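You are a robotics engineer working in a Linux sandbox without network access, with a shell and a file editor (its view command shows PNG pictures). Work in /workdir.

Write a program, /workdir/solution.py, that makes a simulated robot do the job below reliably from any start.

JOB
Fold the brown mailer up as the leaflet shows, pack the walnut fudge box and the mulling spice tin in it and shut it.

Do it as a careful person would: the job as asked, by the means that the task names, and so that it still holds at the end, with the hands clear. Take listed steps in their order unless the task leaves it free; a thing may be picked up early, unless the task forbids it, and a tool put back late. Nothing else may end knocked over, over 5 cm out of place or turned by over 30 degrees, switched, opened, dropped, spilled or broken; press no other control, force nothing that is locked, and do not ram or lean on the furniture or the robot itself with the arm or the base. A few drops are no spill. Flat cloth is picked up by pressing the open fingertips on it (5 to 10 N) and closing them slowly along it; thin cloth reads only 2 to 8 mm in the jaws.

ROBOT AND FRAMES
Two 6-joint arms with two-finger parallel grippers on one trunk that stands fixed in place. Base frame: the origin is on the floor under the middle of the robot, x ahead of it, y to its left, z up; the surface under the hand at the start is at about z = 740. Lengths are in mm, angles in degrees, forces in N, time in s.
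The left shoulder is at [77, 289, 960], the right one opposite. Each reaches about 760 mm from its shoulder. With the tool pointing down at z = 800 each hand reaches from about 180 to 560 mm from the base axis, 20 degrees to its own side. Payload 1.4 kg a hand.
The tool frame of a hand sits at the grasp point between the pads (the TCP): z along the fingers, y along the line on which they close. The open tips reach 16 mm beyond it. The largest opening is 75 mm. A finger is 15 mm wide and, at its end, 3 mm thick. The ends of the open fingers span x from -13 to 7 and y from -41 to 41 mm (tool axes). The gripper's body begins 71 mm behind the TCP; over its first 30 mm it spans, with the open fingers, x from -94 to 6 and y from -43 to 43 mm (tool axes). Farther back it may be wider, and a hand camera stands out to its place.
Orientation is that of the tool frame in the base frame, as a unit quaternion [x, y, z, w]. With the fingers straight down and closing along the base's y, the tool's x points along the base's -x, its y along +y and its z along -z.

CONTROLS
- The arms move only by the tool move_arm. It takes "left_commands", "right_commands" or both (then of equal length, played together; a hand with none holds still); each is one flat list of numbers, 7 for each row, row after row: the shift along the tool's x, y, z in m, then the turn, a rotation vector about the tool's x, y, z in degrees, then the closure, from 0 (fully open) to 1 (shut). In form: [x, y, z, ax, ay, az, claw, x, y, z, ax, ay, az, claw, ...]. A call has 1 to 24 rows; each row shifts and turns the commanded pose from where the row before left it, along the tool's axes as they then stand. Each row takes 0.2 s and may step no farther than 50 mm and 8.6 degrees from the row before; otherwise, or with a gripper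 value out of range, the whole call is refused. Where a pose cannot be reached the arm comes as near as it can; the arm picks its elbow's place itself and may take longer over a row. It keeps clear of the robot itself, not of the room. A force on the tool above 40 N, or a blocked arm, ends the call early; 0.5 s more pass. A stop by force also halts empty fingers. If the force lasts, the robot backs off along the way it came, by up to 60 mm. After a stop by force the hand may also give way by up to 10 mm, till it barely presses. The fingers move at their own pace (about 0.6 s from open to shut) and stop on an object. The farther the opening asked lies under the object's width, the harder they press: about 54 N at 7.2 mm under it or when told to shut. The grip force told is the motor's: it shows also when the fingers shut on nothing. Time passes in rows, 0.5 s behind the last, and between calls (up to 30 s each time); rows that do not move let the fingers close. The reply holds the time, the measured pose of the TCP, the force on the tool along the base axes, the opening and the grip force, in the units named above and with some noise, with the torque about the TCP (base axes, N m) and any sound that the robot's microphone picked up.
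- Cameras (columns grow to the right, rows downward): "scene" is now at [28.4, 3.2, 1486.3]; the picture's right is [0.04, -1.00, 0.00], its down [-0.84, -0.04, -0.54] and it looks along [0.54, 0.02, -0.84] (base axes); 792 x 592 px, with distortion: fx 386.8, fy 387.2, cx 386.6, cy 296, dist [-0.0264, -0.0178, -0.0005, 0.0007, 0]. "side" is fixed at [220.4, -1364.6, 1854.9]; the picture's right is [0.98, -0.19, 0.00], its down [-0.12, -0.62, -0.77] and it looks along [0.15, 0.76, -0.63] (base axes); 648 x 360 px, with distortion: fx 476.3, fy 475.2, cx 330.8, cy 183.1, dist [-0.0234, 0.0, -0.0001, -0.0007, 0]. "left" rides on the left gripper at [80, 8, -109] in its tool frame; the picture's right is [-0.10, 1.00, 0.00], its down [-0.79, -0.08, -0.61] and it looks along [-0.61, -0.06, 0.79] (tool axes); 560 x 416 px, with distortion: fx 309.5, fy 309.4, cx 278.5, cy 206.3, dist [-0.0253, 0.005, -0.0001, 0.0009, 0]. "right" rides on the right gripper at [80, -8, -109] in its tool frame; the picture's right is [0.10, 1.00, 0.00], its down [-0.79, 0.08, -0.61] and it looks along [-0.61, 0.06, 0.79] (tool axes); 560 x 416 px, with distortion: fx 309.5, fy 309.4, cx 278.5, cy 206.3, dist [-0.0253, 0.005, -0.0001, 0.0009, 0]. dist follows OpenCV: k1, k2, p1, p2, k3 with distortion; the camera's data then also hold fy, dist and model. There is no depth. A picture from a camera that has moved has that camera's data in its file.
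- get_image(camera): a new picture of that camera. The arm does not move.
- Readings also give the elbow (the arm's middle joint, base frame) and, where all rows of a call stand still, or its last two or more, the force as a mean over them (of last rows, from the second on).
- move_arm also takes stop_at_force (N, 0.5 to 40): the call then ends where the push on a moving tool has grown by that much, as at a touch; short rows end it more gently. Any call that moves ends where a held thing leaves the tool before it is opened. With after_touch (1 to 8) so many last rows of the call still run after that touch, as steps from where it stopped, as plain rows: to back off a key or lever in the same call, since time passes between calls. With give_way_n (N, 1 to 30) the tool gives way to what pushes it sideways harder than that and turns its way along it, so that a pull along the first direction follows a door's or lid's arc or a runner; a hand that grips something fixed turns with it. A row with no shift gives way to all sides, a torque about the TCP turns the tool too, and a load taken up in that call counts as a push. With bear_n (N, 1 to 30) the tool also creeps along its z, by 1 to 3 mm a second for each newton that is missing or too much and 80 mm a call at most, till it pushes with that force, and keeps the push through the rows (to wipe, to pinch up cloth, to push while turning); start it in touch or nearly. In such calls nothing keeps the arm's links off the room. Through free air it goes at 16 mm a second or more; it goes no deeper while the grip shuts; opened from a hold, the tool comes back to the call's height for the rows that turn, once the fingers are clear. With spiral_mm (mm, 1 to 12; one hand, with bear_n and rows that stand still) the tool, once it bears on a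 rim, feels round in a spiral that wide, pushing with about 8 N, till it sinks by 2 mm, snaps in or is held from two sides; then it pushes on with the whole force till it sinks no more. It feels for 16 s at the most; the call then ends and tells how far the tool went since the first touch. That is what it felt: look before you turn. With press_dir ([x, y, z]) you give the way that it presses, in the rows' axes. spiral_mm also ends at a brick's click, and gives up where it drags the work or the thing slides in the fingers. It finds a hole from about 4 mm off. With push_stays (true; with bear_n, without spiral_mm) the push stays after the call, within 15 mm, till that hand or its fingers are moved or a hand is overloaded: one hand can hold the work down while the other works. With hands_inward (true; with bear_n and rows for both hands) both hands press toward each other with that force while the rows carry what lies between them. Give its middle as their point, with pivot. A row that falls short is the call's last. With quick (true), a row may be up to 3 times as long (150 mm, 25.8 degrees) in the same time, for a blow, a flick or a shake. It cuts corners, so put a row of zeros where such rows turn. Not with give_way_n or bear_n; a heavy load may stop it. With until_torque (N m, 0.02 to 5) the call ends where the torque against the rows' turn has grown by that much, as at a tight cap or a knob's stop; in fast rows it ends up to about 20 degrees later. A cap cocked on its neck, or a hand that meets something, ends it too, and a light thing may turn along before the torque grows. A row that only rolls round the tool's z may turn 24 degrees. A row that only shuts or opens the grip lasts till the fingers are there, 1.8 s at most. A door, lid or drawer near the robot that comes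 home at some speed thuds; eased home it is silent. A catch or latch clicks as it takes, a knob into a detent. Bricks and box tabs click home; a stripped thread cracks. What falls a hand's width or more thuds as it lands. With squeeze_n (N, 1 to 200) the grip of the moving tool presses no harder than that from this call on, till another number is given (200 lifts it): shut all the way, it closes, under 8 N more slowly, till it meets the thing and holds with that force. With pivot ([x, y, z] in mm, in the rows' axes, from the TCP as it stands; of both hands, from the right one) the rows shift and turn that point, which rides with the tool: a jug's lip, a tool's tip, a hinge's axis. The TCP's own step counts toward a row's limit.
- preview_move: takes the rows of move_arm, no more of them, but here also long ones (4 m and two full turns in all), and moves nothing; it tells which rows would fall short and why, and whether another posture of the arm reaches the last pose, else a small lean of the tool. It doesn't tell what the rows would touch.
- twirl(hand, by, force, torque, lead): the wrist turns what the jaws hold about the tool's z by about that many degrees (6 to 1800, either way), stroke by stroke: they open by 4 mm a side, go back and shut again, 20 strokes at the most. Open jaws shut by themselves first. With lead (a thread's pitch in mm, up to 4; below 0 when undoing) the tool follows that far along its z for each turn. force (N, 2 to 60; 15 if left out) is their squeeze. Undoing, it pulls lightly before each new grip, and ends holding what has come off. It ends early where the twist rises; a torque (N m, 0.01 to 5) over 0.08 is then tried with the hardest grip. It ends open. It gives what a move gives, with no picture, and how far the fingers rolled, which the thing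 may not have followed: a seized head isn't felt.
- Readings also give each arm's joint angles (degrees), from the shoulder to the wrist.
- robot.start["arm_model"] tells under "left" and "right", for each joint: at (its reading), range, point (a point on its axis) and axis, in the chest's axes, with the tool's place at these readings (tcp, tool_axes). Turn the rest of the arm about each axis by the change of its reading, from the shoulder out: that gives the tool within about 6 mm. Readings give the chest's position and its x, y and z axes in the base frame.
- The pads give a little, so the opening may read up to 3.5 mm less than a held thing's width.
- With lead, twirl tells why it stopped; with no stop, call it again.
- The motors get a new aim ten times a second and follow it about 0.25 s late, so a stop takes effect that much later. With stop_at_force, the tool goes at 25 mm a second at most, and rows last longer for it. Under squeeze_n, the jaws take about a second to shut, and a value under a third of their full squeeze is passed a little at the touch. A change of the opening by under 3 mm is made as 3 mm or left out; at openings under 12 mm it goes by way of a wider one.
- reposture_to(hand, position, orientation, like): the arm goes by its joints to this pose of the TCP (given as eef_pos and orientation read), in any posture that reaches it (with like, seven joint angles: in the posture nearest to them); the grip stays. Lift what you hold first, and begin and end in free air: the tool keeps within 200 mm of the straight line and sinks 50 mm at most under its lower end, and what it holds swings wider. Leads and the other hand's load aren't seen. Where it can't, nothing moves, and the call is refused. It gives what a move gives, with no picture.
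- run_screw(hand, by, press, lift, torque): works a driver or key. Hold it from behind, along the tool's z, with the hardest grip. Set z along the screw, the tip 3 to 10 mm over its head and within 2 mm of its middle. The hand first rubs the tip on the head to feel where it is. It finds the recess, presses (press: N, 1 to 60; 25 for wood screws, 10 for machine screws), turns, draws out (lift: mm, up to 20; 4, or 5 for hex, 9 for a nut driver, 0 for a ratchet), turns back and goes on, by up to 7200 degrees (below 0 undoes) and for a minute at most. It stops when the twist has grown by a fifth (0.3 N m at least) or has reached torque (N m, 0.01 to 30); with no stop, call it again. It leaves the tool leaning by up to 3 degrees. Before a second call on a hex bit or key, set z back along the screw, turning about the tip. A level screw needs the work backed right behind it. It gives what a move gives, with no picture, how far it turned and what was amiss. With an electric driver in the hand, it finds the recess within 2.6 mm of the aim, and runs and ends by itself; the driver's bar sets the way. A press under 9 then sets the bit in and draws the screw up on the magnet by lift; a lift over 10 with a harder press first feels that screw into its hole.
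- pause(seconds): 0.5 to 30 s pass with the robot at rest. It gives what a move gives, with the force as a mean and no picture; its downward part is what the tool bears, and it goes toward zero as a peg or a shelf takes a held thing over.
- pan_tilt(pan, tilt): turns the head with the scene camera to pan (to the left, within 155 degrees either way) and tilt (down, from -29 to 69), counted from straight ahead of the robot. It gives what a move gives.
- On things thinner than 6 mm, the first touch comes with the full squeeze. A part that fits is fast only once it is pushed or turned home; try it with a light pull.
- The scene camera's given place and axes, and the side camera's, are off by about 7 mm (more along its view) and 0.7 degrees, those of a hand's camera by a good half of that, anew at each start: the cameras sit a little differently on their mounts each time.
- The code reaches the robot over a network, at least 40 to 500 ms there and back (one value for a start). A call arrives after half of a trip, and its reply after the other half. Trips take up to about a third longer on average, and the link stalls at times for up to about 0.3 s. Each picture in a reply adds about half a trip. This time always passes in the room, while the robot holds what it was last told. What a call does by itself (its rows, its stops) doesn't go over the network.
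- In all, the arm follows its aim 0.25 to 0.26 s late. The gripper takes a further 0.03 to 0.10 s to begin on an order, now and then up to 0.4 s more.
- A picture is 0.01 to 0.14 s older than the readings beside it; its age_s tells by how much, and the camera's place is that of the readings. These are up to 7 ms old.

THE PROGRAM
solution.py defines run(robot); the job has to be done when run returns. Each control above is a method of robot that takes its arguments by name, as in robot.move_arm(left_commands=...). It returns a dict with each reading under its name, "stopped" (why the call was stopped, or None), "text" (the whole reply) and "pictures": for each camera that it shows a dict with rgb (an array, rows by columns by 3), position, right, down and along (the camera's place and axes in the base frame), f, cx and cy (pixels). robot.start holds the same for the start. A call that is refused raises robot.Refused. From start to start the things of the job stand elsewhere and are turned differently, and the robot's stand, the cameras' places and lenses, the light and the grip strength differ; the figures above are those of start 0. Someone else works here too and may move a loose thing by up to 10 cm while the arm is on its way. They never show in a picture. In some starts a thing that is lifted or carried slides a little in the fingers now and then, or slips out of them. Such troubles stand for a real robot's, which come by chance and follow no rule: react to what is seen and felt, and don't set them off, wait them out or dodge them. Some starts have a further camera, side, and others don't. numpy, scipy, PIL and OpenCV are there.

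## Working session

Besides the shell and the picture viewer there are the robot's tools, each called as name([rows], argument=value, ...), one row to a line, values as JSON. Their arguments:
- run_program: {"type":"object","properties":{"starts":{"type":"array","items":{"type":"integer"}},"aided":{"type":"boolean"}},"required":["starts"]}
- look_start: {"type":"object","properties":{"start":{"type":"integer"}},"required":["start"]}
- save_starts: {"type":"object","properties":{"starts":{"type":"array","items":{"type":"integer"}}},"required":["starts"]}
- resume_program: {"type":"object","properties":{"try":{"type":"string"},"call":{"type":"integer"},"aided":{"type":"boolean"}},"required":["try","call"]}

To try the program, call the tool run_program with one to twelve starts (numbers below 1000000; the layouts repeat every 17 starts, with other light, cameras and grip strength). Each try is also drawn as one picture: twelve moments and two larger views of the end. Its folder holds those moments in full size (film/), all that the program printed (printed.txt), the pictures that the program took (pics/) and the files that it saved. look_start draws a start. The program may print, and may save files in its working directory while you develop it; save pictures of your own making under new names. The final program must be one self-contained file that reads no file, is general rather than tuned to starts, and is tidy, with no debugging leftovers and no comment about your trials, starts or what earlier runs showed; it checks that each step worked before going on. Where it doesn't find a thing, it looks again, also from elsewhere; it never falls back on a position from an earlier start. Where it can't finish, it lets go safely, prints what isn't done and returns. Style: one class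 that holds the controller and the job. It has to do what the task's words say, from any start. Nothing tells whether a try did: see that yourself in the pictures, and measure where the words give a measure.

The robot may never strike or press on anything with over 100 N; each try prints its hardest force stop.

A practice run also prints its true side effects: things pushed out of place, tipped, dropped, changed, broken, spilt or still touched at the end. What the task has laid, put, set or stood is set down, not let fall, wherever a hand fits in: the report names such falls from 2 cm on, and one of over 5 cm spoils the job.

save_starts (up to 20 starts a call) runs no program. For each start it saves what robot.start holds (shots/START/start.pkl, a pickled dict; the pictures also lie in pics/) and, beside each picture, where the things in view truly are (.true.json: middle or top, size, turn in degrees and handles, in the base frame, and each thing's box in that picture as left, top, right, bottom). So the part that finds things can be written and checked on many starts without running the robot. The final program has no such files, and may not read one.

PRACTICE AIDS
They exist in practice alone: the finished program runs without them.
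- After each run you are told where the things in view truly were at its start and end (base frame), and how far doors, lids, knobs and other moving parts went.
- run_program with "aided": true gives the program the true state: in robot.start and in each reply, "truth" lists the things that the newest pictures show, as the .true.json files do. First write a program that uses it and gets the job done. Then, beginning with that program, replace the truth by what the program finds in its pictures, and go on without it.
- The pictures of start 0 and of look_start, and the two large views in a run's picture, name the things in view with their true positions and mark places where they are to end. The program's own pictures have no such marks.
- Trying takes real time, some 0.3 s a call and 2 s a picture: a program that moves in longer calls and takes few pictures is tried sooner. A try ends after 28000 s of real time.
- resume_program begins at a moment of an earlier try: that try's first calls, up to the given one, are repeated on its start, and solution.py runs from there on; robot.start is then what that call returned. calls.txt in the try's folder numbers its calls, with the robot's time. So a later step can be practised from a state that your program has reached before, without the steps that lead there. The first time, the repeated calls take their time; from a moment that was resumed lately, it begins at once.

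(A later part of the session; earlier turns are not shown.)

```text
truly, at the start (base frame, mm): brown mailer middle [413.0, -81.0, 741.0], turned -98.0 degrees; walnut fudge box middle [437.0, 274.0, 750.0], turned -103.0 degrees; brown mailer inside top [416.0, -82.0, 743.0], turned -98.0 degrees; mulling spice tin middle [479.0, -360.0, 749.0], turned -97.0 degrees; brown mailer right inner wall middle [386.0, -279.0, 741.0], turned to 0.0 degrees (shut 90.0, open 0.0); brown mailer right wall top middle [390.0, -245.0, 741.0], turned to 0.0 degrees (shut 90.0, open 0.0); teal t-shirt middle [656.0, -629.0, 774.0], its own corners (two of the hem, then the upper outer ends) [[656.0, -698.0, 742.0], [657.0, -641.0, 741.0], [750.0, -601.0, 741.0], [575.0, -688.0, 745.0]], the middle of its top edge [662.0, -538.0, 741.0], 21% lying open; brown mailer right outer wall middle [395.0, -210.0, 741.0], turned to -0.0 degrees (shut 90.0, open 0.0); brown mailer left inner wall middle [439.0, 116.0, 741.0], turned to 0.0 degrees (shut 90.0, open 0.0); brown mailer right front ear middle [308.0, -189.0, 741.0], turned to -0.0 degrees (shut 90.0, open 0.0)
truly, at the end (base frame, mm): brown mailer middle [395.0, -1.0, 741.0], turned -90.0 degrees; walnut fudge box middle [406.0, -1.0, 753.0], turned 89.0 degrees; brown mailer inside top [399.0, -1.0, 743.0], turned -90.0 degrees; mulling spice tin middle [405.0, 0.0, 772.0], turned 91.0 degrees; brown mailer left wall top middle [395.0, 95.0, 804.0], turned to 92.8 degrees (shut 90.0, open 0.0); brown mailer right wall top middle [394.0, -96.0, 804.0], turned to 90.9 degrees (shut 90.0, open 0.0); brown mailer left front ear middle [362.0, 95.0, 772.0], turned to 89.5 degrees (shut 90.0, open 0.0); brown mailer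 right front ear middle [361.0, -96.0, 772.0], turned to 89.5 degrees (shut 90.0, open 0.0); brown mailer left outer wall middle [395.0, 98.0, 773.0], turned to 89.6 degrees (shut 90.0, open 0.0); brown mailer right outer wall middle [394.0, -99.0, 773.0], turned to 89.6 degrees (shut 90.0, open 0.0); brown mailer left inner wall middle [395.0, 91.0, 773.0], turned to 86.5 degrees (shut 90.0, open 0.0); brown mailer right inner wall middle [394.0, -92.0, 773.0], turned to 88.5 degrees (shut 90.0, open 0.0); brown mailer right lid wing middle [395.0, -87.0, 779.0], turned to 91.2 degrees (shut 90.0, open 0.0); brown mailer left lid wing middle [396.0, 84.0, 779.0], turned to 95.7 degrees (shut 90.0, open 0.0); brown mailer left back ear middle [427.0, 94.0, 771.0], turned to 89.5 degrees (shut 90.0, open 0.0); brown mailer right back ear middle [426.0, -96.0, 771.0], turned to 89.5 degrees (shut 90.0, open 0.0)
truly, parts that move: brown mailer right inner wall turns from 90 (shut) to 0 (open) degrees: 0 at the start, 0 to 111.2 on the way, 88.5 at the end; brown mailer right wall top turns from 90 (shut) to 0 (open) degrees: 0 at the start, 0 to 91.7 on the way, 90.9 at the end; brown mailer right outer wall turns from 90 (shut) to 0 (open) degrees: -0 at the start, -0 to 90.4 on the way, 89.6 at the end; brown mailer left inner wall turns from 90 (shut) to 0 (open) degrees: 0 at the start, 0 to 109.3 on the way, 86.5 at the end; brown mailer right front ear turns from 90 (shut) to 0 (open) degrees: -0 at the start, -10.1 to 157.7 on the way, 89.5 at the end; brown mailer right back ear turns from 90 (shut) to 0 (open) degrees: 0 at the start, -0.3 to 154.6 on the way, 89.5 at the end; brown mailer front wall turns from 90 (shut) to 0 (open) degrees: 0 at the start, 0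 to 141.2 on the way, 89.2 at the end; brown mailer right lid wing turns from 90 (shut) to 0 (open) degrees: 0 at the start, -20.4 to 154.2 on the way, 91.2 at the end
pack the mulling spice tin: the mulling spice tin is not where it was
The mailer is folded, packed and shut.

start 125: the program ran to its end; ended at 956 s after 521 calls; force stops 0; side effects: none; picture: runs/084_start125/film.png
truly, at the start (base frame, mm): brown mailer middle [427.0, 8.0, 741.0], turned -85.0 degrees; walnut fudge box middle [492.0, 307.0, 750.0], turned -92.0 degrees; brown mailer inside top [431.0, 9.0, 743.0], turned -85.0 degrees; mulling spice tin middle [454.0, -302.0, 749.0], turned -99.0 degrees; brown mailer left front ear middle [329.0, 122.0, 741.0], turned to -0.0 degrees (shut 90.0, open 0.0); brown mailer right front ear middle [348.0, -120.0, 741.0], turned to -0.0 degrees (shut 90.0, open 0.0); brown mailer left outer wall middle [417.0, 138.0, 741.0], turned to -0.0 degrees (shut 90.0, open 0.0); brown mailer left wall top middle [414.0, 173.0, 741.0], turned to 0.0 degrees (shut 90.0, open 0.0); brown mailer front wall middle [337.0, 1.0, 741.0], turned to 0.0 degrees (shut 90.0, open 0.0); brown mailer left inner wall middle [411.0, 207.0, 741.0], turned to 0.0 degrees (shut 90.0, open 0.0); brown mailer right outer wall middle [438.0, -121.0, 741.0], turned to -0.0 degrees (shut 90.0, open 0.0); brown mailer right wall top middle [440.0, -156.0, 741.0], turned to 0.0 degrees (shut 90.0, open 0.0); brown mailer right inner wall middle [443.0, -190.0, 741.0], turned to 0.0 degrees (shut 90.0, open 0.0); brown mailer left back ear middle [506.0, 136.0, 741.0], turned to 0.0 degrees (shut 90.0, open 0.0); brown mailer right back ear middle [526.0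, -105.0, 741.0], turned to 0.0 degrees (shut 90.0, open 0.0); brown mailer back wall middle [518.0, 15.0, 741.0], turned to -0.0 degrees (shut 90.0, open 0.0)
truly, at the end (base frame, mm): brown mailer middle [392.0, -5.0, 741.0], turned -91.0 degrees; walnut fudge box middle [401.0, -4.0, 753.0], turned 90.0 degrees; brown mailer inside top [396.0, -5.0, 743.0], turned -91.0 degrees; brown mailer right wall top middle [390.0, -100.0, 804.0], turned to 93.6 degrees (shut 90.0, open 0.0); brown mailer right front ear middle [357.0, -99.0, 772.0], turned to 89.5 degrees (shut 90.0, open 0.0); brown mailer left wall top middle [393.0, 90.0, 804.0], turned to 92.6 degrees (shut 90.0, open 0.0); brown mailer right outer wall middle [390.0, -103.0, 773.0], turned to 89.6 degrees (shut 90.0, open 0.0); brown mailer left front ear middle [360.0, 91.0, 772.0], turned to 89.5 degrees (shut 90.0, open 0.0); brown mailer right inner wall middle [390.0, -96.0, 773.0], turned to 85.8 degrees (shut 90.0, open 0.0); brown mailer left outer wall middle [393.0, 94.0, 773.0], turned to 89.6 degrees (shut 90.0, open 0.0); brown mailer right lid wing middle [391.0, -90.0, 779.0], turned to 95.0 degrees (shut 90.0, open 0.0); brown mailer left inner wall middle [393.0, 87.0, 773.0], turned to 86.8 degrees (shut 90.0, open 0.0); brown mailer right back ear middle [422.0, -100.0, 771.0], turned to 89.5 degrees (shut 90.0, open 0.0); brown mailer left lid wing middle [393.0, 79.0, 779.0], turned to 97.8 degrees (shut 90.0, open 0.0); brown mailer left back ear middle [425.0, 90.0, 771.0], turned to 89.5 degrees (shut 90.0, open 0.0)
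truly, parts that move: brown mailer left front ear turns from 90 (shut) to 0 (open) degrees: -0 at the start, -11.5 to 157.8 on the way, 89.5 at the end; brown mailer right front ear turns from 90 (shut) to 0 (open) degrees: -0 at the start, -9.1 to 160.1 on the way, 89.5 at the end; brown mailer left outer wall turns from 90 (shut) to 0 (open) degrees: -0 at the start, -0.5 to 90.4 on the way, 89.6 at the end; brown mailer left wall top turns from 90 (shut) to 0 (open) degrees: 0 at the start, 0 to 99.4 on the way, 92.6 at the end; brown mailer front wall turns from 90 (shut) to 0 (open) degrees: 0 at the start, 0 to 140.7 on the way, 89.2 at the end; brown mailer left inner wall turns from 90 (shut) to 0 (open) degrees: 0 at the start, 0 to 110 on the way, 86.8 at the end; brown mailer right outer wall turns from 90 (shut) to 0 (open) degrees: -0 at the start, -1.9 to 90.5 on the way, 89.6 at the end; brown mailer right wall top turns from 90 (shut) to 0 (open) degrees: 0 at the start, 0 to 94.7 on the way, 93.6 at the end
The mailer is folded, packed and shut.

start 126: the program ran to its end; ended at 943 s after 519 calls; force stops 0; side effects: none; picture: runs/084_start126/film.png
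truly, at the start (base frame, mm): brown mailer middle [393.0, 77.0, 741.0], turned -70.0 degrees; walnut fudge box middle [396.0, 364.0, 750.0], turned -81.0 degrees; brown mailer inside top [397.0, 78.0, 743.0], turned -70.0 degrees; mulling spice tin middle [414.0, -250.0, 749.0], turned -60.0 degrees; brown mailer right front ear middle [351.0, -68.0, 741.0], turned to -0.0 degrees (shut 90.0, open 0.0); brown mailer front wall middle [308.0, 46.0, 741.0], turned to 0.0 degrees (shut 90.0, open 0.0); brown mailer right outer wall middle [438.0, -45.0, 741.0], turned to -0.0 degrees (shut 90.0, open 0.0); brown mailer left wall top middle [336.0, 231.0, 741.0], turned to 0.0 degrees (shut 90.0, open 0.0); brown mailer right wall top middle [450.0, -78.0, 741.0], turned to 0.0 degrees (shut 90.0, open 0.0); brown mailer left inner wall middle [324.0, 264.0, 741.0], turned to 0.0 degrees (shut 90.0, open 0.0); brown mailer left outer wall middle [348.0, 199.0, 741.0], turned to -0.0 degrees (shut 90.0, open 0.0); brown mailer right inner wall middle [462.0, -110.0, 741.0], turned to 0.0 degrees (shut 90.0, open 0.0); brown mailer left front ear middle [267.0, 160.0, 741.0], turned to -0.0 degrees (shut 90.0, open 0.0); brown mailer left back ear middle [435.0, 221.0, 741.0], turned to 0.0 degrees (shut 90.0, open 0.0); brown mailer right back ear middle [518.0, -6.0, 741.0], turned to 0.0 degrees (shut 90.0, open 0.0); brown mailer back wall middle [478.0, 108.0, 741.0], turned to -0.0 degrees (shut 90.0, open 0.0)
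truly, at the end (base frame, mm): brown mailer middle [399.0, 0.0, 741.0], turned -91.0 degrees; walnut fudge box middle [409.0, 3.0, 753.0], turned -91.0 degrees; brown mailer inside top [403.0, 0.0, 743.0], turned -91.0 degrees; mulling spice tin middle [409.0, 0.0, 772.0], turned 89.0 degrees; brown mailer right wall top middle [398.0, -95.0, 804.0], turned to 93.6 degrees (shut 90.0, open 0.0); brown mailer right front ear middle [364.0, -94.0, 772.0], turned to 89.5 degrees (shut 90.0, open 0.0); brown mailer right outer wall middle [398.0, -98.0, 773.0], turned to 89.6 degrees (shut 90.0, open 0.0); brown mailer right inner wall middle [398.0, -91.0, 773.0], turned to 85.7 degrees (shut 90.0, open 0.0); brown mailer right lid wing middle [398.0, -86.0, 779.0], turned to 93.0 degrees (shut 90.0, open 0.0); brown mailer left wall top middle [401.0, 95.0, 804.0], turned to 90.8 degrees (shut 90.0, open 0.0); teal t-shirt middle [606.0, -529.0, 774.0], its own corners (two of the hem, then the upper outer ends) [[606.0, -598.0, 742.0], [607.0, -541.0, 741.0], [700.0, -501.0, 741.0], [525.0, -588.0, 745.0]], the middle of its top edge [612.0, -438.0, 741.0], 21% lying open; brown mailer left front ear middle [368.0, 96.0, 772.0], turned to 89.5 degrees (shut 90.0, open 0.0); brown mailer left outer wall middle [401.0, 99.0, 773.0], turned to 89.6 degrees (shut 90.0, open 0.0); brown mailer left inner wall middle [401.0, 91.0, 773.0], turned to 88.6 degrees (shut 90.0, open 0.0); brown mailer left lid wing middle [401.0, 86.0, 779.0], turned to 93.6 degrees (shut 90.0, open 0.0); brown mailer left back ear middle [433.0, 95.0, 771.0], turned to 89.5 degrees (shut 90.0, open 0.0)
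truly, parts that move: brown mailer right front ear turns from 90 (shut) to 0 (open) degrees: -0 at the start, -8.8 to 162 on the way, 89.5 at the end; brown mailer front wall turns from 90 (shut) to 0 (open) degrees: 0 at the start, 0 to 140.5 on the way, 89.2 at the end; brown mailer right outer wall turns from 90 (shut) to 0 (open) degrees: -0 at the start, -1 to 90.5 on the way, 89.6 at the end; brown mailer left wall top turns from 90 (shut) to 0 (open) degrees: 0 at the start, 0 to 99 on the way, 90.8 at the end; brown mailer right wall top turns from 90 (shut) to 0 (open) degrees: 0 at the start, 0 to 94.8 on the way, 93.6 at the end; brown mailer left inner wall turns from 90 (shut) to 0 (open) degrees: 0 at the start, 0 to 104.8 on the way, 88.6 at the end; brown mailer left outer wall turns from 90 (shut) to 0 (open) degrees: -0 at the start, -0.2 to 90.4 on the way, 89.6 at the end; brown mailer right inner wall turns from 90 (shut) to 0 (open) degrees: 0 at the start, 0 to 110.5 on the way, 85.7 at the end
The mailer is folded, packed and shut.

start 127: the program ran to its end; ended at 851 s after 485 calls; force stops 0; side effects: none; picture: runs/084_start127/film.png
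truly, at the start (base frame, mm): brown mailer middle [320.0, 95.0, 741.0], turned -61.0 degrees; walnut fudge box middle [373.0, 409.0, 750.0], turned -83.0 degrees; brown mailer inside top [324.0, 97.0, 743.0], turned -61.0 degrees; mulling spice tin middle [393.0, -192.0, 749.0], turned -68.0 degrees; brown mailer right front ear middle [302.0, -55.0, 741.0], turned to -0.0 degrees (shut 90.0, open 0.0); brown mailer left back ear middle [339.0, 244.0, 741.0], turned to 0.0 degrees (shut 90.0, open 0.0); brown mailer left outer wall middle [257.0, 208.0, 741.0], turned to -0.0 degrees (shut 90.0, open 0.0); brown mailer left wall top middle [240.0, 239.0, 741.0], turned to 0.0 degrees (shut 90.0, open 0.0); brown mailer front wall middle [242.0, 51.0, 741.0], turned to 0.0 degrees (shut 90.0, open 0.0); brown mailer left inner wall middle [223.0, 268.0, 741.0], turned to 0.0 degrees (shut 90.0, open 0.0); brown mailer right outer wall middle [384.0, -19.0, 741.0], turned to -0.0 degrees (shut 90.0, open 0.0); brown mailer left lid wing middle [424.0, 279.0, 741.0], turned to 0.0 degrees (shut 90.0, open 0.0); brown mailer right wall top middle [401.0, -49.0, 741.0], turned to 0.0 degrees (shut 90.0, open 0.0); brown mailer back wall middle [399.0, 139.0, 741.0], turned to -0.0 degrees (shut 90.0, open 0.0); brown mailer right inner wall middle [418.0, -79.0, 741.0], turned to 0.0 degrees (shut 90.0, open 0.0); brown mailer left front ear middle [183.0, 157.0, 741.0], turned to -0.0 degrees (shut 90.0, open 0.0)
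truly, at the end (base frame, mm): brown mailer middle [400.0, 2.0, 741.0], turned -85.0 degrees; walnut fudge box middle [411.0, 3.0, 753.0], turned -85.0 degrees; brown mailer inside top [404.0, 2.0, 743.0], turned -85.0 degrees; mulling spice tin middle [384.0, -181.0, 765.0], turned 62.0 degrees; teal t-shirt middle [556.0, -479.0, 774.0], its own corners (two of the hem, then the upper outer ends) [[556.0, -548.0, 742.0], [557.0, -491.0, 741.0], [650.0, -451.0, 741.0], [475.0, -538.0, 745.0]], the middle of its top edge [562.0, -388.0, 741.0], 21% lying open; brown mailer left lid wing middle [453.0, 117.0, 863.0], turned to -7.8 degrees (shut 90.0, open 0.0); brown mailer left wall top middle [391.0, 97.0, 804.0], turned to 92.9 degrees (shut 90.0, open 0.0); brown mailer right wall top middle [408.0, -93.0, 804.0], turned to 93.0 degrees (shut 90.0, open 0.0); brown mailer right front ear middle [375.0, -96.0, 772.0], turned to 89.5 degrees (shut 90.0, open 0.0); brown mailer right lid wing middle [473.0, -102.0, 863.0], turned to -9.2 degrees (shut 90.0, open 0.0); brown mailer left front ear middle [358.0, 94.0, 772.0], turned to 89.5 degrees (shut 90.0, open 0.0); brown mailer left outer wall middle [391.0, 100.0, 773.0], turned to 89.6 degrees (shut 90.0, open 0.0); brown mailer right outer wall middle [408.0, -96.0, 773.0], turned to 89.6 degrees (shut 90.0, open 0.0); brown mailer left inner wall middle [392.0, 93.0, 773.0], turned to 86.5 degrees (shut 90.0, open 0.0); brown mailer right inner wall middle [408.0, -89.0, 773.0], turned to 86.3 degrees (shut 90.0, open 0.0); brown mailer left back ear middle [424.0, 99.0, 772.0], turned to 89.5 degrees (shut 90.0, open 0.0)
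truly, parts that move: brown mailer right front ear turns from 90 (shut) to 0 (open) degrees: -0 at the start, -9.2 to 159.8 on the way, 89.5 at the end; brown mailer left back ear turns from 90 (shut) to 0 (open) degrees: 0 at the start, 0 to 153.7 on the way, 89.5 at the end; brown mailer left outer wall turns from 90 (shut) to 0 (open) degrees: -0 at the start, -3.9 to 90.4 on the way, 89.6 at the end; brown mailer left wall top turns from 90 (shut) to 0 (open) degrees: 0 at the start, 0 to 99.4 on the way, 92.9 at the end; brown mailer front wall turns from 90 (shut) to 0 (open) degrees: 0 at the start, 0 to 140.7 on the way, 89.5 at the end; brown mailer left inner wall turns from 90 (shut) to 0 (open) degrees: 0 at the start, 0 to 103.2 on the way, 86.5 at the end; brown mailer right outer wall turns from 90 (shut) to 0 (open) degrees: -0 at the start, -1.6 to 90.6 on the way, 89.6 at the end; brown mailer left lid wing turns from 90 (shut) to 0 (open) degrees: 0 at the start, -19 to 0 on the way, -7.8 at the end
pack the mulling spice tin: the mulling spice tin is not in the jaws
pack the mulling spice tin: the mulling spice tin is not in the jaws
pack the mulling spice tin: the mulling spice tin is not where it was
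pack the mulling spice tin: the mulling spice tin is not in the jaws
pack the mulling spice tin: the mulling spice tin is not where it was
Stopped, because it did not work in 5 tries. Not done: pack the mulling spice tin, fold the tuck flap, fold the left wing, fold the right wing, shut the lid.

start 128: the program ran to its end; ended at 984 s after 548 calls; force stops 2, the hardest at 41 N; side effects: none; picture: runs/084_start128/film.png
truly, at the start (base frame, mm): brown mailer middle [405.0, -68.0, 741.0], turned -94.0 degrees; walnut fudge box middle [436.0, 265.0, 750.0], turned -119.0 degrees; brown mailer inside top [409.0, -68.0, 743.0], turned -94.0 degrees; mulling spice tin middle [462.0, -382.0, 749.0], turned -77.0 degrees; brown mailer right front ear middle [307.0, -183.0, 741.0], turned to -0.0 degrees (shut 90.0, open 0.0); brown mailer right outer wall middle [396.0, -198.0, 741.0], turned to -0.0 degrees (shut 90.0, open 0.0); brown mailer right wall top middle [393.0, -233.0, 741.0], turned to 0.0 degrees (shut 90.0, open 0.0); brown mailer right inner wall middle [391.0, -267.0, 741.0], turned to 0.0 degrees (shut 90.0, open 0.0); brown mailer front wall middle [315.0, -62.0, 741.0], turned to 0.0 degrees (shut 90.0, open 0.0); brown mailer right back ear middle [485.0, -195.0, 741.0], turned to 0.0 degrees (shut 90.0, open 0.0); brown mailer left front ear middle [324.0, 59.0, 741.0], turned to -0.0 degrees (shut 90.0, open 0.0); brown mailer back wall middle [495.0, -74.0, 741.0], turned to -0.0 degrees (shut 90.0, open 0.0); brown mailer right lid wing middle [577.0, -191.0, 741.0], turned to 0.0 degrees (shut 90.0, open 0.0); brown mailer left wall top middle [416.0, 96.0, 741.0], turned to 0.0 degrees (shut 90.0, open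 0.0); brown mailer left outer wall middle [414.0, 61.0, 741.0], turned to -0.0 degrees (shut 90.0, open 0.0); brown mailer left inner wall middle [418.0, 130.0, 741.0], turned to 0.0 degrees (shut 90.0, open 0.0)
truly, at the end (base frame, mm): brown mailer middle [406.0, -5.0, 741.0], turned -90.0 degrees; walnut fudge box middle [416.0, -3.0, 753.0], turned 90.0 degrees; brown mailer inside top [410.0, -5.0, 743.0], turned -90.0 degrees; brown mailer left wall top middle [405.0, 91.0, 804.0], turned to 92.6 degrees (shut 90.0, open 0.0); brown mailer left front ear middle [372.0, 90.0, 772.0], turned to 89.5 degrees (shut 90.0, open 0.0); brown mailer right wall top middle [406.0, -100.0, 804.0], turned to 92.7 degrees (shut 90.0, open 0.0); brown mailer left outer wall middle [405.0, 94.0, 773.0], turned to 89.6 degrees (shut 90.0, open 0.0); brown mailer left inner wall middle [405.0, 87.0, 773.0], turned to 86.7 degrees (shut 90.0, open 0.0); brown mailer right outer wall middle [406.0, -103.0, 773.0], turned to 89.6 degrees (shut 90.0, open 0.0); brown mailer left lid wing middle [406.0, 80.0, 779.0], turned to 95.4 degrees (shut 90.0, open 0.0); brown mailer right inner wall middle [406.0, -96.0, 773.0], turned to 86.6 degrees (shut 90.0, open 0.0); brown mailer left back ear middle [437.0, 91.0, 771.0], turned to 89.5 degrees (shut 90.0, open 0.0); brown mailer right lid wing middle [407.0, -90.0, 779.0], turned to 93.4 degrees (shut 90.0, open 0.0); brown mailer right back ear middle [438.0, -100.0, 771.0], turned to 89.5 degrees (shut 90.0, open 0.0)
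truly, parts that move: brown mailer right front ear turns from 90 (shut) to 0 (open) degrees: -0 at the start, -9.2 to 157 on the way, 89.5 at the end; brown mailer right outer wall turns from 90 (shut) to 0 (open) degrees: -0 at the start, -2.1 to 94.2 on the way, 89.6 at the end; brown mailer right wall top turns from 90 (shut) to 0 (open) degrees: 0 at the start, 0 to 94.1 on the way, 92.7 at the end; brown mailer right inner wall turns from 90 (shut) to 0 (open) degrees: 0 at the start, 0 to 111.5 on the way, 86.6 at the end; brown mailer front wall turns from 90 (shut) to 0 (open) degrees: 0 at the start, 0 to 140.7 on the way, 89.2 at the end; brown mailer right back ear turns from 90 (shut) to 0 (open) degrees: 0 at the start, -0.3 to 153.3 on the way, 89.5 at the end; brown mailer left front ear turns from 90 (shut) to 0 (open) degrees: -0 at the start, -14.7 to 159 on the way, 89.5 at the end; brown mailer back wall turns from 90 (shut) to 0 (open) degrees: -0 at the start, -0 to 117.4 on the way, 91.2 at the end
raise the back wall: a move was cut short (stopped in row 10 (left hand): the force on the tool passed its limit at 41 N (the readings are from after the stop); the commanded pose is now the measured one)
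raise the front wall: a move was cut short (stopped in row 7 (right hand): the force on the tool passed its limit at 40 N (the readings are from after the stop); the commanded pose is now the measured one)
The mailer is folded, packed and shut.

start 129: the program ran to its end; ended at 990 s after 548 calls; force stops 0; side effects: none; picture: runs/084_start129/film.png
truly, at the start (base frame, mm): brown mailer middle [329.0, 90.0, 741.0], turned -58.0 degrees; walnut fudge box middle [350.0, 386.0, 750.0], turned -90.0 degrees; brown mailer inside top [332.0, 92.0, 743.0], turned -58.0 degrees; mulling spice tin middle [342.0, -267.0, 749.0], turned -98.0 degrees; brown mailer right front ear middle [317.0, -60.0, 741.0], turned to -0.0 degrees (shut 90.0, open 0.0); brown mailer left back ear middle [340.0, 240.0, 741.0], turned to 0.0 degrees (shut 90.0, open 0.0); brown mailer left lid wing middle [423.0, 278.0, 741.0], turned to 0.0 degrees (shut 90.0, open 0.0); brown mailer right outer wall middle [397.0, -21.0, 741.0], turned to -0.0 degrees (shut 90.0, open 0.0); brown mailer right wall top middle [416.0, -50.0, 741.0], turned to 0.0 degrees (shut 90.0, open 0.0); brown mailer left outer wall middle [260.0, 200.0, 741.0], turned to -0.0 degrees (shut 90.0, open 0.0); brown mailer right inner wall middle [434.0, -79.0, 741.0], turned to 0.0 degrees (shut 90.0, open 0.0); brown mailer left wall top middle [242.0, 230.0, 741.0], turned to 0.0 degrees (shut 90.0, open 0.0); brown mailer back wall middle [406.0, 138.0, 741.0], turned to -0.0 degrees (shut 90.0, open 0.0); brown mailer left inner wall middle [224.0, 259.0, 741.0], turned to 0.0 degrees (shut 90.0, open 0.0); brown mailer front wall middle [252.0, 42.0, 741.0], turned to 0.0 degrees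 (shut 90.0, open 0.0); brown mailer lid middle [481.0, 184.0, 741.0], turned to -0.0 degrees (shut 90.0, open 0.0)
truly, at the end (base frame, mm): brown mailer middle [408.0, -1.0, 741.0], turned -90.0 degrees; walnut fudge box middle [418.0, -1.0, 753.0], turned 89.0 degrees; brown mailer inside top [412.0, -1.0, 743.0], turned -90.0 degrees; mulling spice tin middle [418.0, -3.0, 772.0], turned -90.0 degrees; teal t-shirt middle [557.0, -529.0, 774.0], its own corners (two of the hem, then the upper outer ends) [[557.0, -598.0, 742.0], [557.0, -541.0, 741.0], [651.0, -500.0, 741.0], [475.0, -588.0, 745.0]], the middle of its top edge [562.0, -438.0, 741.0], 21% lying open; brown mailer right wall top middle [407.0, -96.0, 804.0], turned to 93.4 degrees (shut 90.0, open 0.0); brown mailer right front ear middle [374.0, -95.0, 772.0], turned to 89.5 degrees (shut 90.0, open 0.0); brown mailer right outer wall middle [407.0, -99.0, 773.0], turned to 89.6 degrees (shut 90.0, open 0.0); brown mailer left wall top middle [408.0, 95.0, 804.0], turned to 93.0 degrees (shut 90.0, open 0.0); brown mailer right inner wall middle [407.0, -92.0, 773.0], turned to 85.9 degrees (shut 90.0, open 0.0); brown mailer left front ear middle [375.0, 95.0, 772.0], turned to 89.5 degrees (shut 90.0, open 0.0); brown mailer right lid wing middle [407.0, -86.0, 779.0], turned to 94.5 degrees (shut 90.0, open 0.0); brown mailer left outer wall middle [408.0, 98.0, 773.0], turned to 89.6 degrees (shut 90.0, open 0.0); brown mailer right back ear middle [439.0, -96.0, 771.0], turned to 89.5 degrees (shut 90.0, open 0.0); brown mailer left inner wall middle [408.0, 91.0, 773.0], turned to 86.4 degrees (shut 90.0, open 0.0); brown mailer left lid wing middle [409.0, 84.0, 779.0], turned to 95.5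 degrees (shut 90.0, open 0.0)
truly, parts that move: brown mailer right front ear turns from 90 (shut) to 0 (open) degrees: -0 at the start, -10.4 to 161.7 on the way, 89.5 at the end; brown mailer left back ear turns from 90 (shut) to 0 (open) degrees: 0 at the start, -0.2 to 149.7 on the way, 89.5 at the end; brown mailer left lid wing turns from 90 (shut) to 0 (open) degrees: 0 at the start, -13.8 to 161.4 on the way, 95.5 at the end; brown mailer right outer wall turns from 90 (shut) to 0 (open) degrees: -0 at the start, -0.2 to 90.5 on the way, 89.6 at the end; brown mailer right wall top turns from 90 (shut) to 0 (open) degrees: 0 at the start, 0 to 94.5 on the way, 93.4 at the end; brown mailer left outer wall turns from 90 (shut) to 0 (open) degrees: -0 at the start, -12.8 to 90.4 on the way, 89.6 at the end; brown mailer right inner wall turns from 90 (shut) to 0 (open) degrees: 0 at the start, 0 to 110.7 on the way, 85.9 at the end; brown mailer left wall top turns from 90 (shut) to 0 (open) degrees: 0 at the start, 0 to 99.3 on the way, 93 at the end
clear the way: the mulling spice tin is not in the jaws
The mailer is folded, packed and shut.

start 130: the program ran to its end; ended at 985 s after 554 calls; force stops 0; side effects: none; picture: runs/084_start130/film.png
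truly, at the start (base frame, mm): brown mailer middle [319.0, 28.0, 741.0], turned -129.0 degrees; walnut fudge box middle [363.0, 383.0, 750.0], turned -102.0 degrees; brown mailer inside top [322.0, 26.0, 743.0], turned -129.0 degrees; mulling spice tin middle [357.0, -271.0, 749.0], turned -78.0 degrees; brown mailer left front ear middle [326.0, 178.0, 741.0], turned to -0.0 degrees (shut 90.0, open 0.0); brown mailer left outer wall middle [401.0, 129.0, 741.0], turned to -0.0 degrees (shut 90.0, open 0.0); brown mailer left wall top middle [423.0, 156.0, 741.0], turned to 0.0 degrees (shut 90.0, open 0.0); brown mailer left inner wall middle [444.0, 183.0, 741.0], turned to 0.0 degrees (shut 90.0, open 0.0); brown mailer right back ear middle [312.0, -122.0, 741.0], turned to 0.0 degrees (shut 90.0, open 0.0); brown mailer right outer wall middle [237.0, -73.0, 741.0], turned to -0.0 degrees (shut 90.0, open 0.0); brown mailer right lid wing middle [390.0, -171.0, 741.0], turned to 0.0 degrees (shut 90.0, open 0.0); brown mailer right wall top middle [215.0, -100.0, 741.0], turned to 0.0 degrees (shut 90.0, open 0.0); brown mailer front wall middle [249.0, 85.0, 741.0], turned to 0.0 degrees (shut 90.0, open 0.0); brown mailer back wall middle [390.0, -29.0, 741.0], turned to -0.0 degrees (shut 90.0, open 0.0); brown mailer left back ear middle [465.0, 66.0, 741.0], turned to 0.0 degrees (shut 90.0, open 0.0); brown mailer right inner wall middle [194.0, -127.0, 741.0], turned to 0.0 degrees (shut 90.0, open 0.0)
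truly, at the end (base frame, mm): brown mailer middle [411.0, 2.0, 741.0], turned -91.0 degrees; walnut fudge box middle [423.0, 2.0, 753.0], turned 90.0 degrees; mulling spice tin middle [422.0, 0.0, 772.0], turned 90.0 degrees; teal t-shirt middle [556.0, -529.0, 774.0], its own corners (two of the hem, then the upper outer ends) [[556.0, -598.0, 742.0], [557.0, -541.0, 741.0], [650.0, -501.0, 741.0], [475.0, -588.0, 745.0]], the middle of its top edge [562.0, -438.0, 741.0], 21% lying open; brown mailer right wall top middle [410.0, -94.0, 804.0], turned to 93.2 degrees (shut 90.0, open 0.0); brown mailer right front ear middle [377.0, -93.0, 772.0], turned to 89.5 degrees (shut 90.0, open 0.0); brown mailer left wall top middle [412.0, 97.0, 805.0], turned to 88.6 degrees (shut 90.0, open 0.0); brown mailer right outer wall middle [410.0, -97.0, 773.0], turned to 89.6 degrees (shut 90.0, open 0.0); brown mailer left front ear middle [379.0, 97.0, 772.0], turned to 89.5 degrees (shut 90.0, open 0.0); brown mailer right inner wall middle [410.0, -90.0, 773.0], turned to 86.2 degrees (shut 90.0, open 0.0); brown mailer left outer wall middle [412.0, 100.0, 773.0], turned to 89.6 degrees (shut 90.0, open 0.0); brown mailer right lid wing middle [411.0, -84.0, 779.0], turned to 92.7 degrees (shut 90.0, open 0.0); brown mailer left inner wall middle [412.0, 93.0, 774.0], turned to 90.8 degrees (shut 90.0, open 0.0); brown mailer left lid wing middle [413.0, 88.0, 779.0], turned to 91.2 degrees (shut 90.0, open 0.0); brown mailer right back ear middle [442.0, -94.0, 771.0], turned to 89.5 degrees (shut 90.0, open 0.0); brown mailer left back ear middle [444.0, 96.0, 771.0], turned to 89.5 degrees (shut 90.0, open 0.0)
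truly, parts that move: brown mailer left front ear turns from 90 (shut) to 0 (open) degrees: -0 at the start, -12.4 to 158.2 on the way, 89.5 at the end; brown mailer left outer wall turns from 90 (shut) to 0 (open) degrees: -0 at the start, -0.8 to 90.4 on the way, 89.6 at the end; brown mailer left wall top turns from 90 (shut) to 0 (open) degrees: 0 at the start, 0 to 99.3 on the way, 88.6 at the end; brown mailer left inner wall turns from 90 (shut) to 0 (open) degrees: 0 at the start, 0 to 110.9 on the way, 90.8 at the end; brown mailer right back ear turns from 90 (shut) to 0 (open) degrees: 0 at the start, 0 to 153.7 on the way, 89.5 at the end; brown mailer right outer wall turns from 90 (shut) to 0 (open) degrees: -0 at the start, -2.9 to 90.6 on the way, 89.6 at the end; brown mailer right lid wing turns from 90 (shut) to 0 (open) degrees: 0 at the start, -20.8 to 156.9 on the way, 92.7 at the end; brown mailer right wall top turns from 90 (shut) to 0 (open) degrees: 0 at the start, 0 to 94.3 on the way, 93.2 at the end
The mailer is folded, packed and shut.
```

View /workdir/runs/084_start127/film.png

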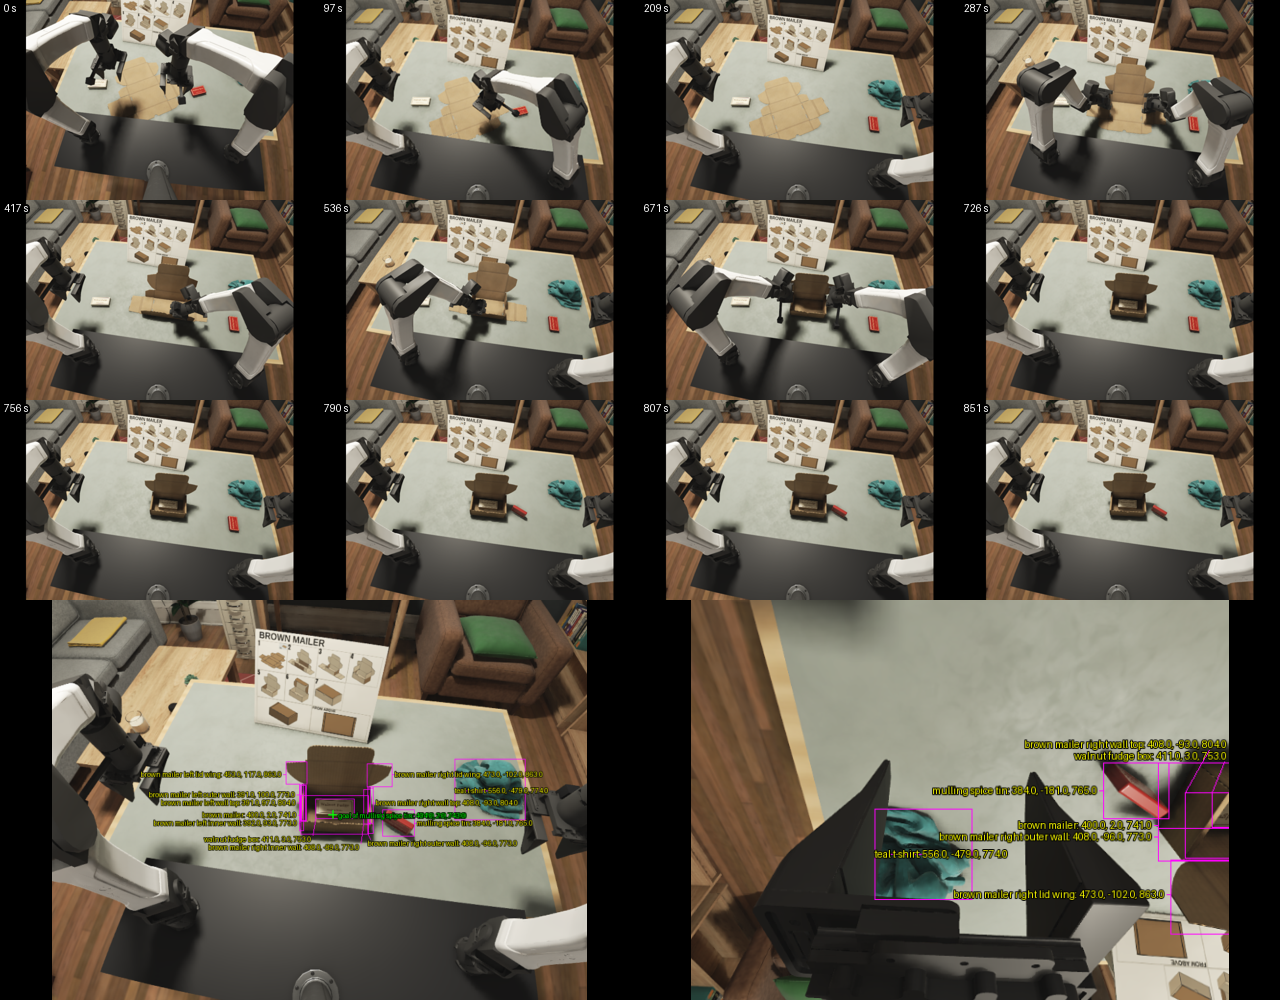

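```bash
cd /workdir; cat src/4_things.py; ls runs/084_start127 runs/084_start127/pics | tail -70
```

```text
    # ---------------------------------------------------------------- the things to pack

    def grip_for(self, hand, places, flip):
        """The tool's pose in a thing's frame that leaves the arm most room at all the thing's places."""
        grips = []
        for lean in 0, -12, -24:
            axes = rz(flip) @ ry(lean) @ DOWN
            grip = pose([0, 0, 7 + abs(lean) / 8] - axes @ (TIP + [-2, 0, 0]), axes)
            room = min(self.motors_for(hand, raised(at @ grip, lift))[1] for at in places for lift in (0, 85))
            grips.append((min(room, 15) - abs(lean) / 10, grip))
        return max(grips, key=lambda entry: entry[0])

    def draw_near(self, hand):
        """If a hand's thing lies too far off to be taken from above, rake it nearer with the fingertips."""
        def key(shift, lift, lean):
            axes = ry(-lean) @ DOWN
            return Key(pose(at[:3, 3] + [depth + shift, 0, lift] - axes @ TIP, axes), 36)

        at, thing = self.lying[hand], self.cargo[hand]
        if np.linalg.norm((at[:3, 3] - self.model[hand]['point'][0])[:2]) > 480:
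            depth = .5 / (np.abs(at[0, :2]) / [thing.length, thing.width]).max()
            lean = 40 if self.reaches(hand, [key(38, lift, 40).pose for lift in (7, 70)], 4) else 45
            self.travel({hand: [key(38, lift, lean) for lift in (70, 35)]})
            self.move({hand: [key(38, 7, lean), key(-70, 7, lean), key(-60, 70, lean)]}, 10)
            self.park([hand])
            self.find_thing(hand)

    def pick(self, grips):
        """Take each hand's thing off the table, after a last look at it from that hand."""
        def above(hand, height, back=0):
            return raised(self.lying[hand] @ grips[hand] @ pose([back, 0, 0]), height)

        self.travel({hand: [Key(above(hand, height, 20), OPEN) for height in (75, 45, 45)] for hand in grips})
        for hand in grips:
            at, clear = self.spot_thing(self.look(hand), self.cargo[hand], self.lying[hand], 45)
            self.dbg_thing(hand, at, clear)
            if clear > .35 and apart(at, self.lying[hand]) < 45:
                self.lying[hand] = at
            elif hand not in self.doubted:
                self.doubted.add(hand)
                raise Stuck(f'the {self.cargo[hand].name} is not where it was')
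            self.doubted.discard(hand)
        self.move({hand: [above(hand, 22)] * 2 for hand in grips}, 15)
        self.settle(grips)
        self.move({hand: above(hand, 0) for hand in grips}, 8)
        self.hold(grips, 4, 35, squeeze_n=10)
        self.held = {hand: above(hand, 0) for hand in grips}
        self.move({hand: above(hand, 18) for hand in grips}, 9)
        self.check_held()

    def holds(self, hand):
        return abs(self.opening(hand) - self.cargo[hand].width + 1) < 5

    def check_held(self):
        for hand in self.held:
            if not self.holds(hand):
                raise Stuck(f'the {self.cargo[hand].name} is not in the jaws')

    def set_down(self, goals):
        """Lower the held things to the given poses of the tools, and let go of them."""
        self.move({hand: [raised(goal, 6), goal] for hand, goal in goals.items()}, 6)
        self.hold(goals, 3, OPEN)
        self.held = {}
        self.move({hand: raised(goal, 70) for hand, goal in goals.items()}, 25)

    def in_the_way(self):
        """The hands whose things lie where the hands have to work."""
        hands = []
        for hand, thing in self.cargo.items():
            self.find_thing(hand)
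            corners = place(self.lying[hand], grid([-.5, .5], [-.5, .5], [0]) * [thing.length, thing.width, 0])
            hands += [hand] * int((corners[:, 1] * hand).min() < 315)
        return hands

    def clear_way(self):
        """Set the things that lie in the way farther aside."""
        self.share_things()
        blank = place(self.box, silhouette(np.array([0, 0, 1000.]), {}, 20)[1])
        grips, goals = {}, {}
        for hand in self.in_the_way():
            self.draw_near(hand)
            aside = max(385, (blank[np.abs(blank[:, 0] - 360) < 85, 1] * hand).max() + 55)
            choices = [(*self.grip_for(hand, [self.lying[hand], at], flip), at)
                       for at in (on_table(360, aside * hand, yaw) for yaw in (0, 180)) for flip in (0, 180)]
            _, grips[hand], goal = max(choices, key=lambda choice: choice[0])
            goals[hand] = goal @ grips[hand]
        if grips:
            self.pick(grips)
            self.travel({hand: raised(goal, 18) for hand, goal in goals.items()})
            self.held = goals
            self.check_held()
            self.set_down(goals)

    def lies_square(self):
        self.survey()
        offset = twist_of(inverse(self.bench) @ self.box)
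        return np.abs(offset[:2]).max() < 18 and abs(offset[5]) < 4.5

    def slide(self):
        """Slide and turn the blank square before the robot, with a fingertip in a notch of its outline on either side.

        The tips trail their command as they rub on the table, so at the end they are led on by as much."""
        if self.lies_square():
            return
        offset = twist_of(inverse(self.box) @ self.bench)
        way = [self.box @ twist(offset * share / max(1, abs(offset[5]) / 25)) for share in np.linspace(0, 1, 5)]
        goal = way[-1]

        def tool(hand, end, swing, box, gap=0., lift=0.):
            axes = ry(-8) @ rz(-swing * hand) @ DOWN
            point = [end * (63 + gap), hand * (152 + gap), lift]
            return pose(place(box, point) - axes @ TIP, axes)

        def room(hand, end, swing):
            tools = [tool(hand, end, swing, box, 12, lift) for box in way[::4] for lift in (0, 55)]
            return min(min(self.motors_for(hand, at)[1], (place(at, HULL)[:, 0].min() - 165) / 2) for at in tools)

        def keys(*stages):
            return {hand: [Key(tool(hand, end, swings[hand, end], *stage), 0) for stage in stages]
                    for hand, end in notches}

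        swings = {notch: max((0, 30, 60, 80), key=lambda swing: min(room(*notch, swing), 12))
                  for notch in product(NAME, (1, -1))}
        pairs = [(-1, -1)] if self.folds['back', 0] > 15 else [(1, -1), (-1, 1)]
        notches = max((list(zip(NAME, ends)) for ends in pairs),
                      key=lambda pair: min(room(*notch, swings[notch]) for notch in pair))
        self.approach(keys((way[0], 12, 55), (way[0], 12, 8)))
        self.move(keys(*[(way[0], 12, 2)] * 6, *((box, -3, 2) for box in way)), 7, bear_n=2)
        self.dbg('slid')
        trails = {hand: (place(self.key[hand].pose, TIP) - place(self.where(hand), TIP)) * [1, 1, 0] for hand in NAME}
        self.move({hand: [self.key[hand]] * 2 + [pose(trail) @ self.key[hand].pose] * 3
                   for hand, trail in trails.items()}, 6, bear_n=2)
        self.dbg('led')
        self.move(keys((goal, 10, 5), (goal, 12, 55)), 10)
        self.box = goal
280_scene.json
280_scene.png
286_scene.json
286_scene.png
306_scene.json
306_scene.png
309_scene.json
309_scene.png
315_scene.json
315_scene.png
353_scene.json
353_scene.png
356_scene.json
356_scene.png
362_scene.json
362_scene.png
390_scene.json
390_scene.png
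394_scene.json
394_scene.png
407_scene.json
407_scene.png
408_scene.json
408_scene.png
409_scene.json
409_scene.png
412_left.json
412_left.png
420_scene.json
420_scene.png
431_scene.json
431_scene.png
432_scene.json
432_scene.png
433_scene.json
433_scene.png
436_right.json
436_right.png
445_scene.json
445_scene.png
453_scene.json
453_scene.png
454_scene.json
454_scene.png
457_right.json
457_right.png
465_scene.json
465_scene.png
476_scene.json
476_scene.png
477_scene.json
477_scene.png
478_scene.json
478_scene.png
481_right.json
481_right.png
489_scene.json
489_scene.png
490_scene.json
490_scene.png
493_right.json
493_right.png
506_scene.json
506_scene.png
507_scene.json
507_scene.png
510_right.json
510_right.png
518_scene.json
518_scene.png
```

```bash
cd /workdir; cat src/8_job.py; sed -n 452,482p runs/084_start127/calls.txt | cut -c1-260
```

```text
    # ---------------------------------------------------------------- the job

    def withdraw(self):
        """Put down what the hands carry, let go of the card, and draw the hands clear."""
        def draw_back(hand):
            self.rebase(hand)
            start = self.key[hand].pose
            if start[2, 3] < TABLE + 210:
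                self.hold([hand], 3, min(OPEN, self.opening(hand) + 20))
                self.move({hand: raised(start @ pose([0, 0, -45]), 10)}, 12)
                self.move({hand: raised(self.key[hand].pose, 50)}, 20)

        def put_back(hand, goal):
            start = self.key[hand].pose
            self.travel({hand: [raised(start, max(0, TABLE + 110 - start[2, 3])), raised(goal, 40)]})
            self.set_down({hand: goal})

        moves = [partial(put_back, hand, goal) for hand, goal in self.held.items() if self.holds(hand)]
        for move in moves + [partial(draw_back, hand) for hand in NAME] + [partial(self.park, [hand]) for hand in NAME]:
            with suppress(Stuck):
                move()
        self.held = {}

    def steps(self):
        """The job's steps, each with what does it and what tells that it is done."""
        def step(name, action, check, *arguments):
            return name, partial(action, *arguments), partial(check, *arguments)

        return [
            *(step(f'measure the {NAME[hand]} arm', self.calibrate, self.calibrated, hand) for hand in NAME),
            step('clear the way', self.clear_way, lambda: not self.in_the_way()),
            step('lay the blank square', self.slide, self.lies_square),
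            *(step(f'raise the {wall} wall', self.raise_wall, self.wall_stands, wall) for wall in ('back', 'front')),
            *(step(f'fold the {NAME[hand]} ears in', self.fold_ears, self.ears_in, hand) for hand in NAME),
            *(step(f'lock the {NAME[hand]} side wall', self.fold_side, self.side_locked, hand)
              for hand in (RIGHT, LEFT)),
            step('press the side walls home', self.seat_tops, lambda: all(map(self.side_locked, NAME))),
            *(step(f'pack the {thing.name}', self.pack, self.packed, thing) for thing in (FUDGE, TIN)),
            step('fold the tuck flap', self.fold_tuck, self.tuck_bent),
            *(step(f'fold the {NAME[hand]} wing', self.fold_wing, self.wing_in, hand) for hand in NAME),
            step('shut the lid', self.shut, self.is_shut)]

    def attempt(self, name, action, check):
        """Do a step, and do it again till it is seen to be done."""
        for _ in range(TRIES):
            try:
                action()
                self.park()
            except Stuck as reason:
                print(f'{name}: {reason}')
                self.withdraw()
            if check():
                return
        raise Stuck(f'it did not work in {TRIES} tries')

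    def run(self):
        steps = self.steps()
        try:
            self.park()
            self.find_blank()
            while steps:
                self.attempt(*steps[0])
                steps.pop(0)
            print('The mailer is folded, packed and shut.')
        except Stuck as reason:
            self.withdraw()
            print(f"Stopped, because {reason}. Not done: {', '.join(step[0] for step in steps)}.")
452 806.0 s get_image
453 806.7 s get_image
454 810.5 s move_arm
455 811.4 s reposture_to
456 811.6 s get_image
457 813.1 s move_arm
458 814.0 s move_arm
459 815.3 s move_arm
460 819.5 s move_arm
461 820.5 s move_arm
462 822.0 s move_arm
463 823.7 s move_arm
464 825.0 s move_arm
465 825.9 s move_arm
466 826.7 s reposture_to
467 829.6 s move_arm
468 830.5 s reposture_to
469 830.7 s get_image
470 831.4 s get_image
471 835.3 s move_arm
472 836.1 s reposture_to
473 836.3 s get_image
474 837.7 s move_arm
475 839.4 s move_arm
476 840.7 s move_arm
477 841.5 s move_arm
478 842.4 s reposture_to
479 845.3 s move_arm
480 846.2 s reposture_to
481 846.3 s get_image
482 847.8 s move_arm
```

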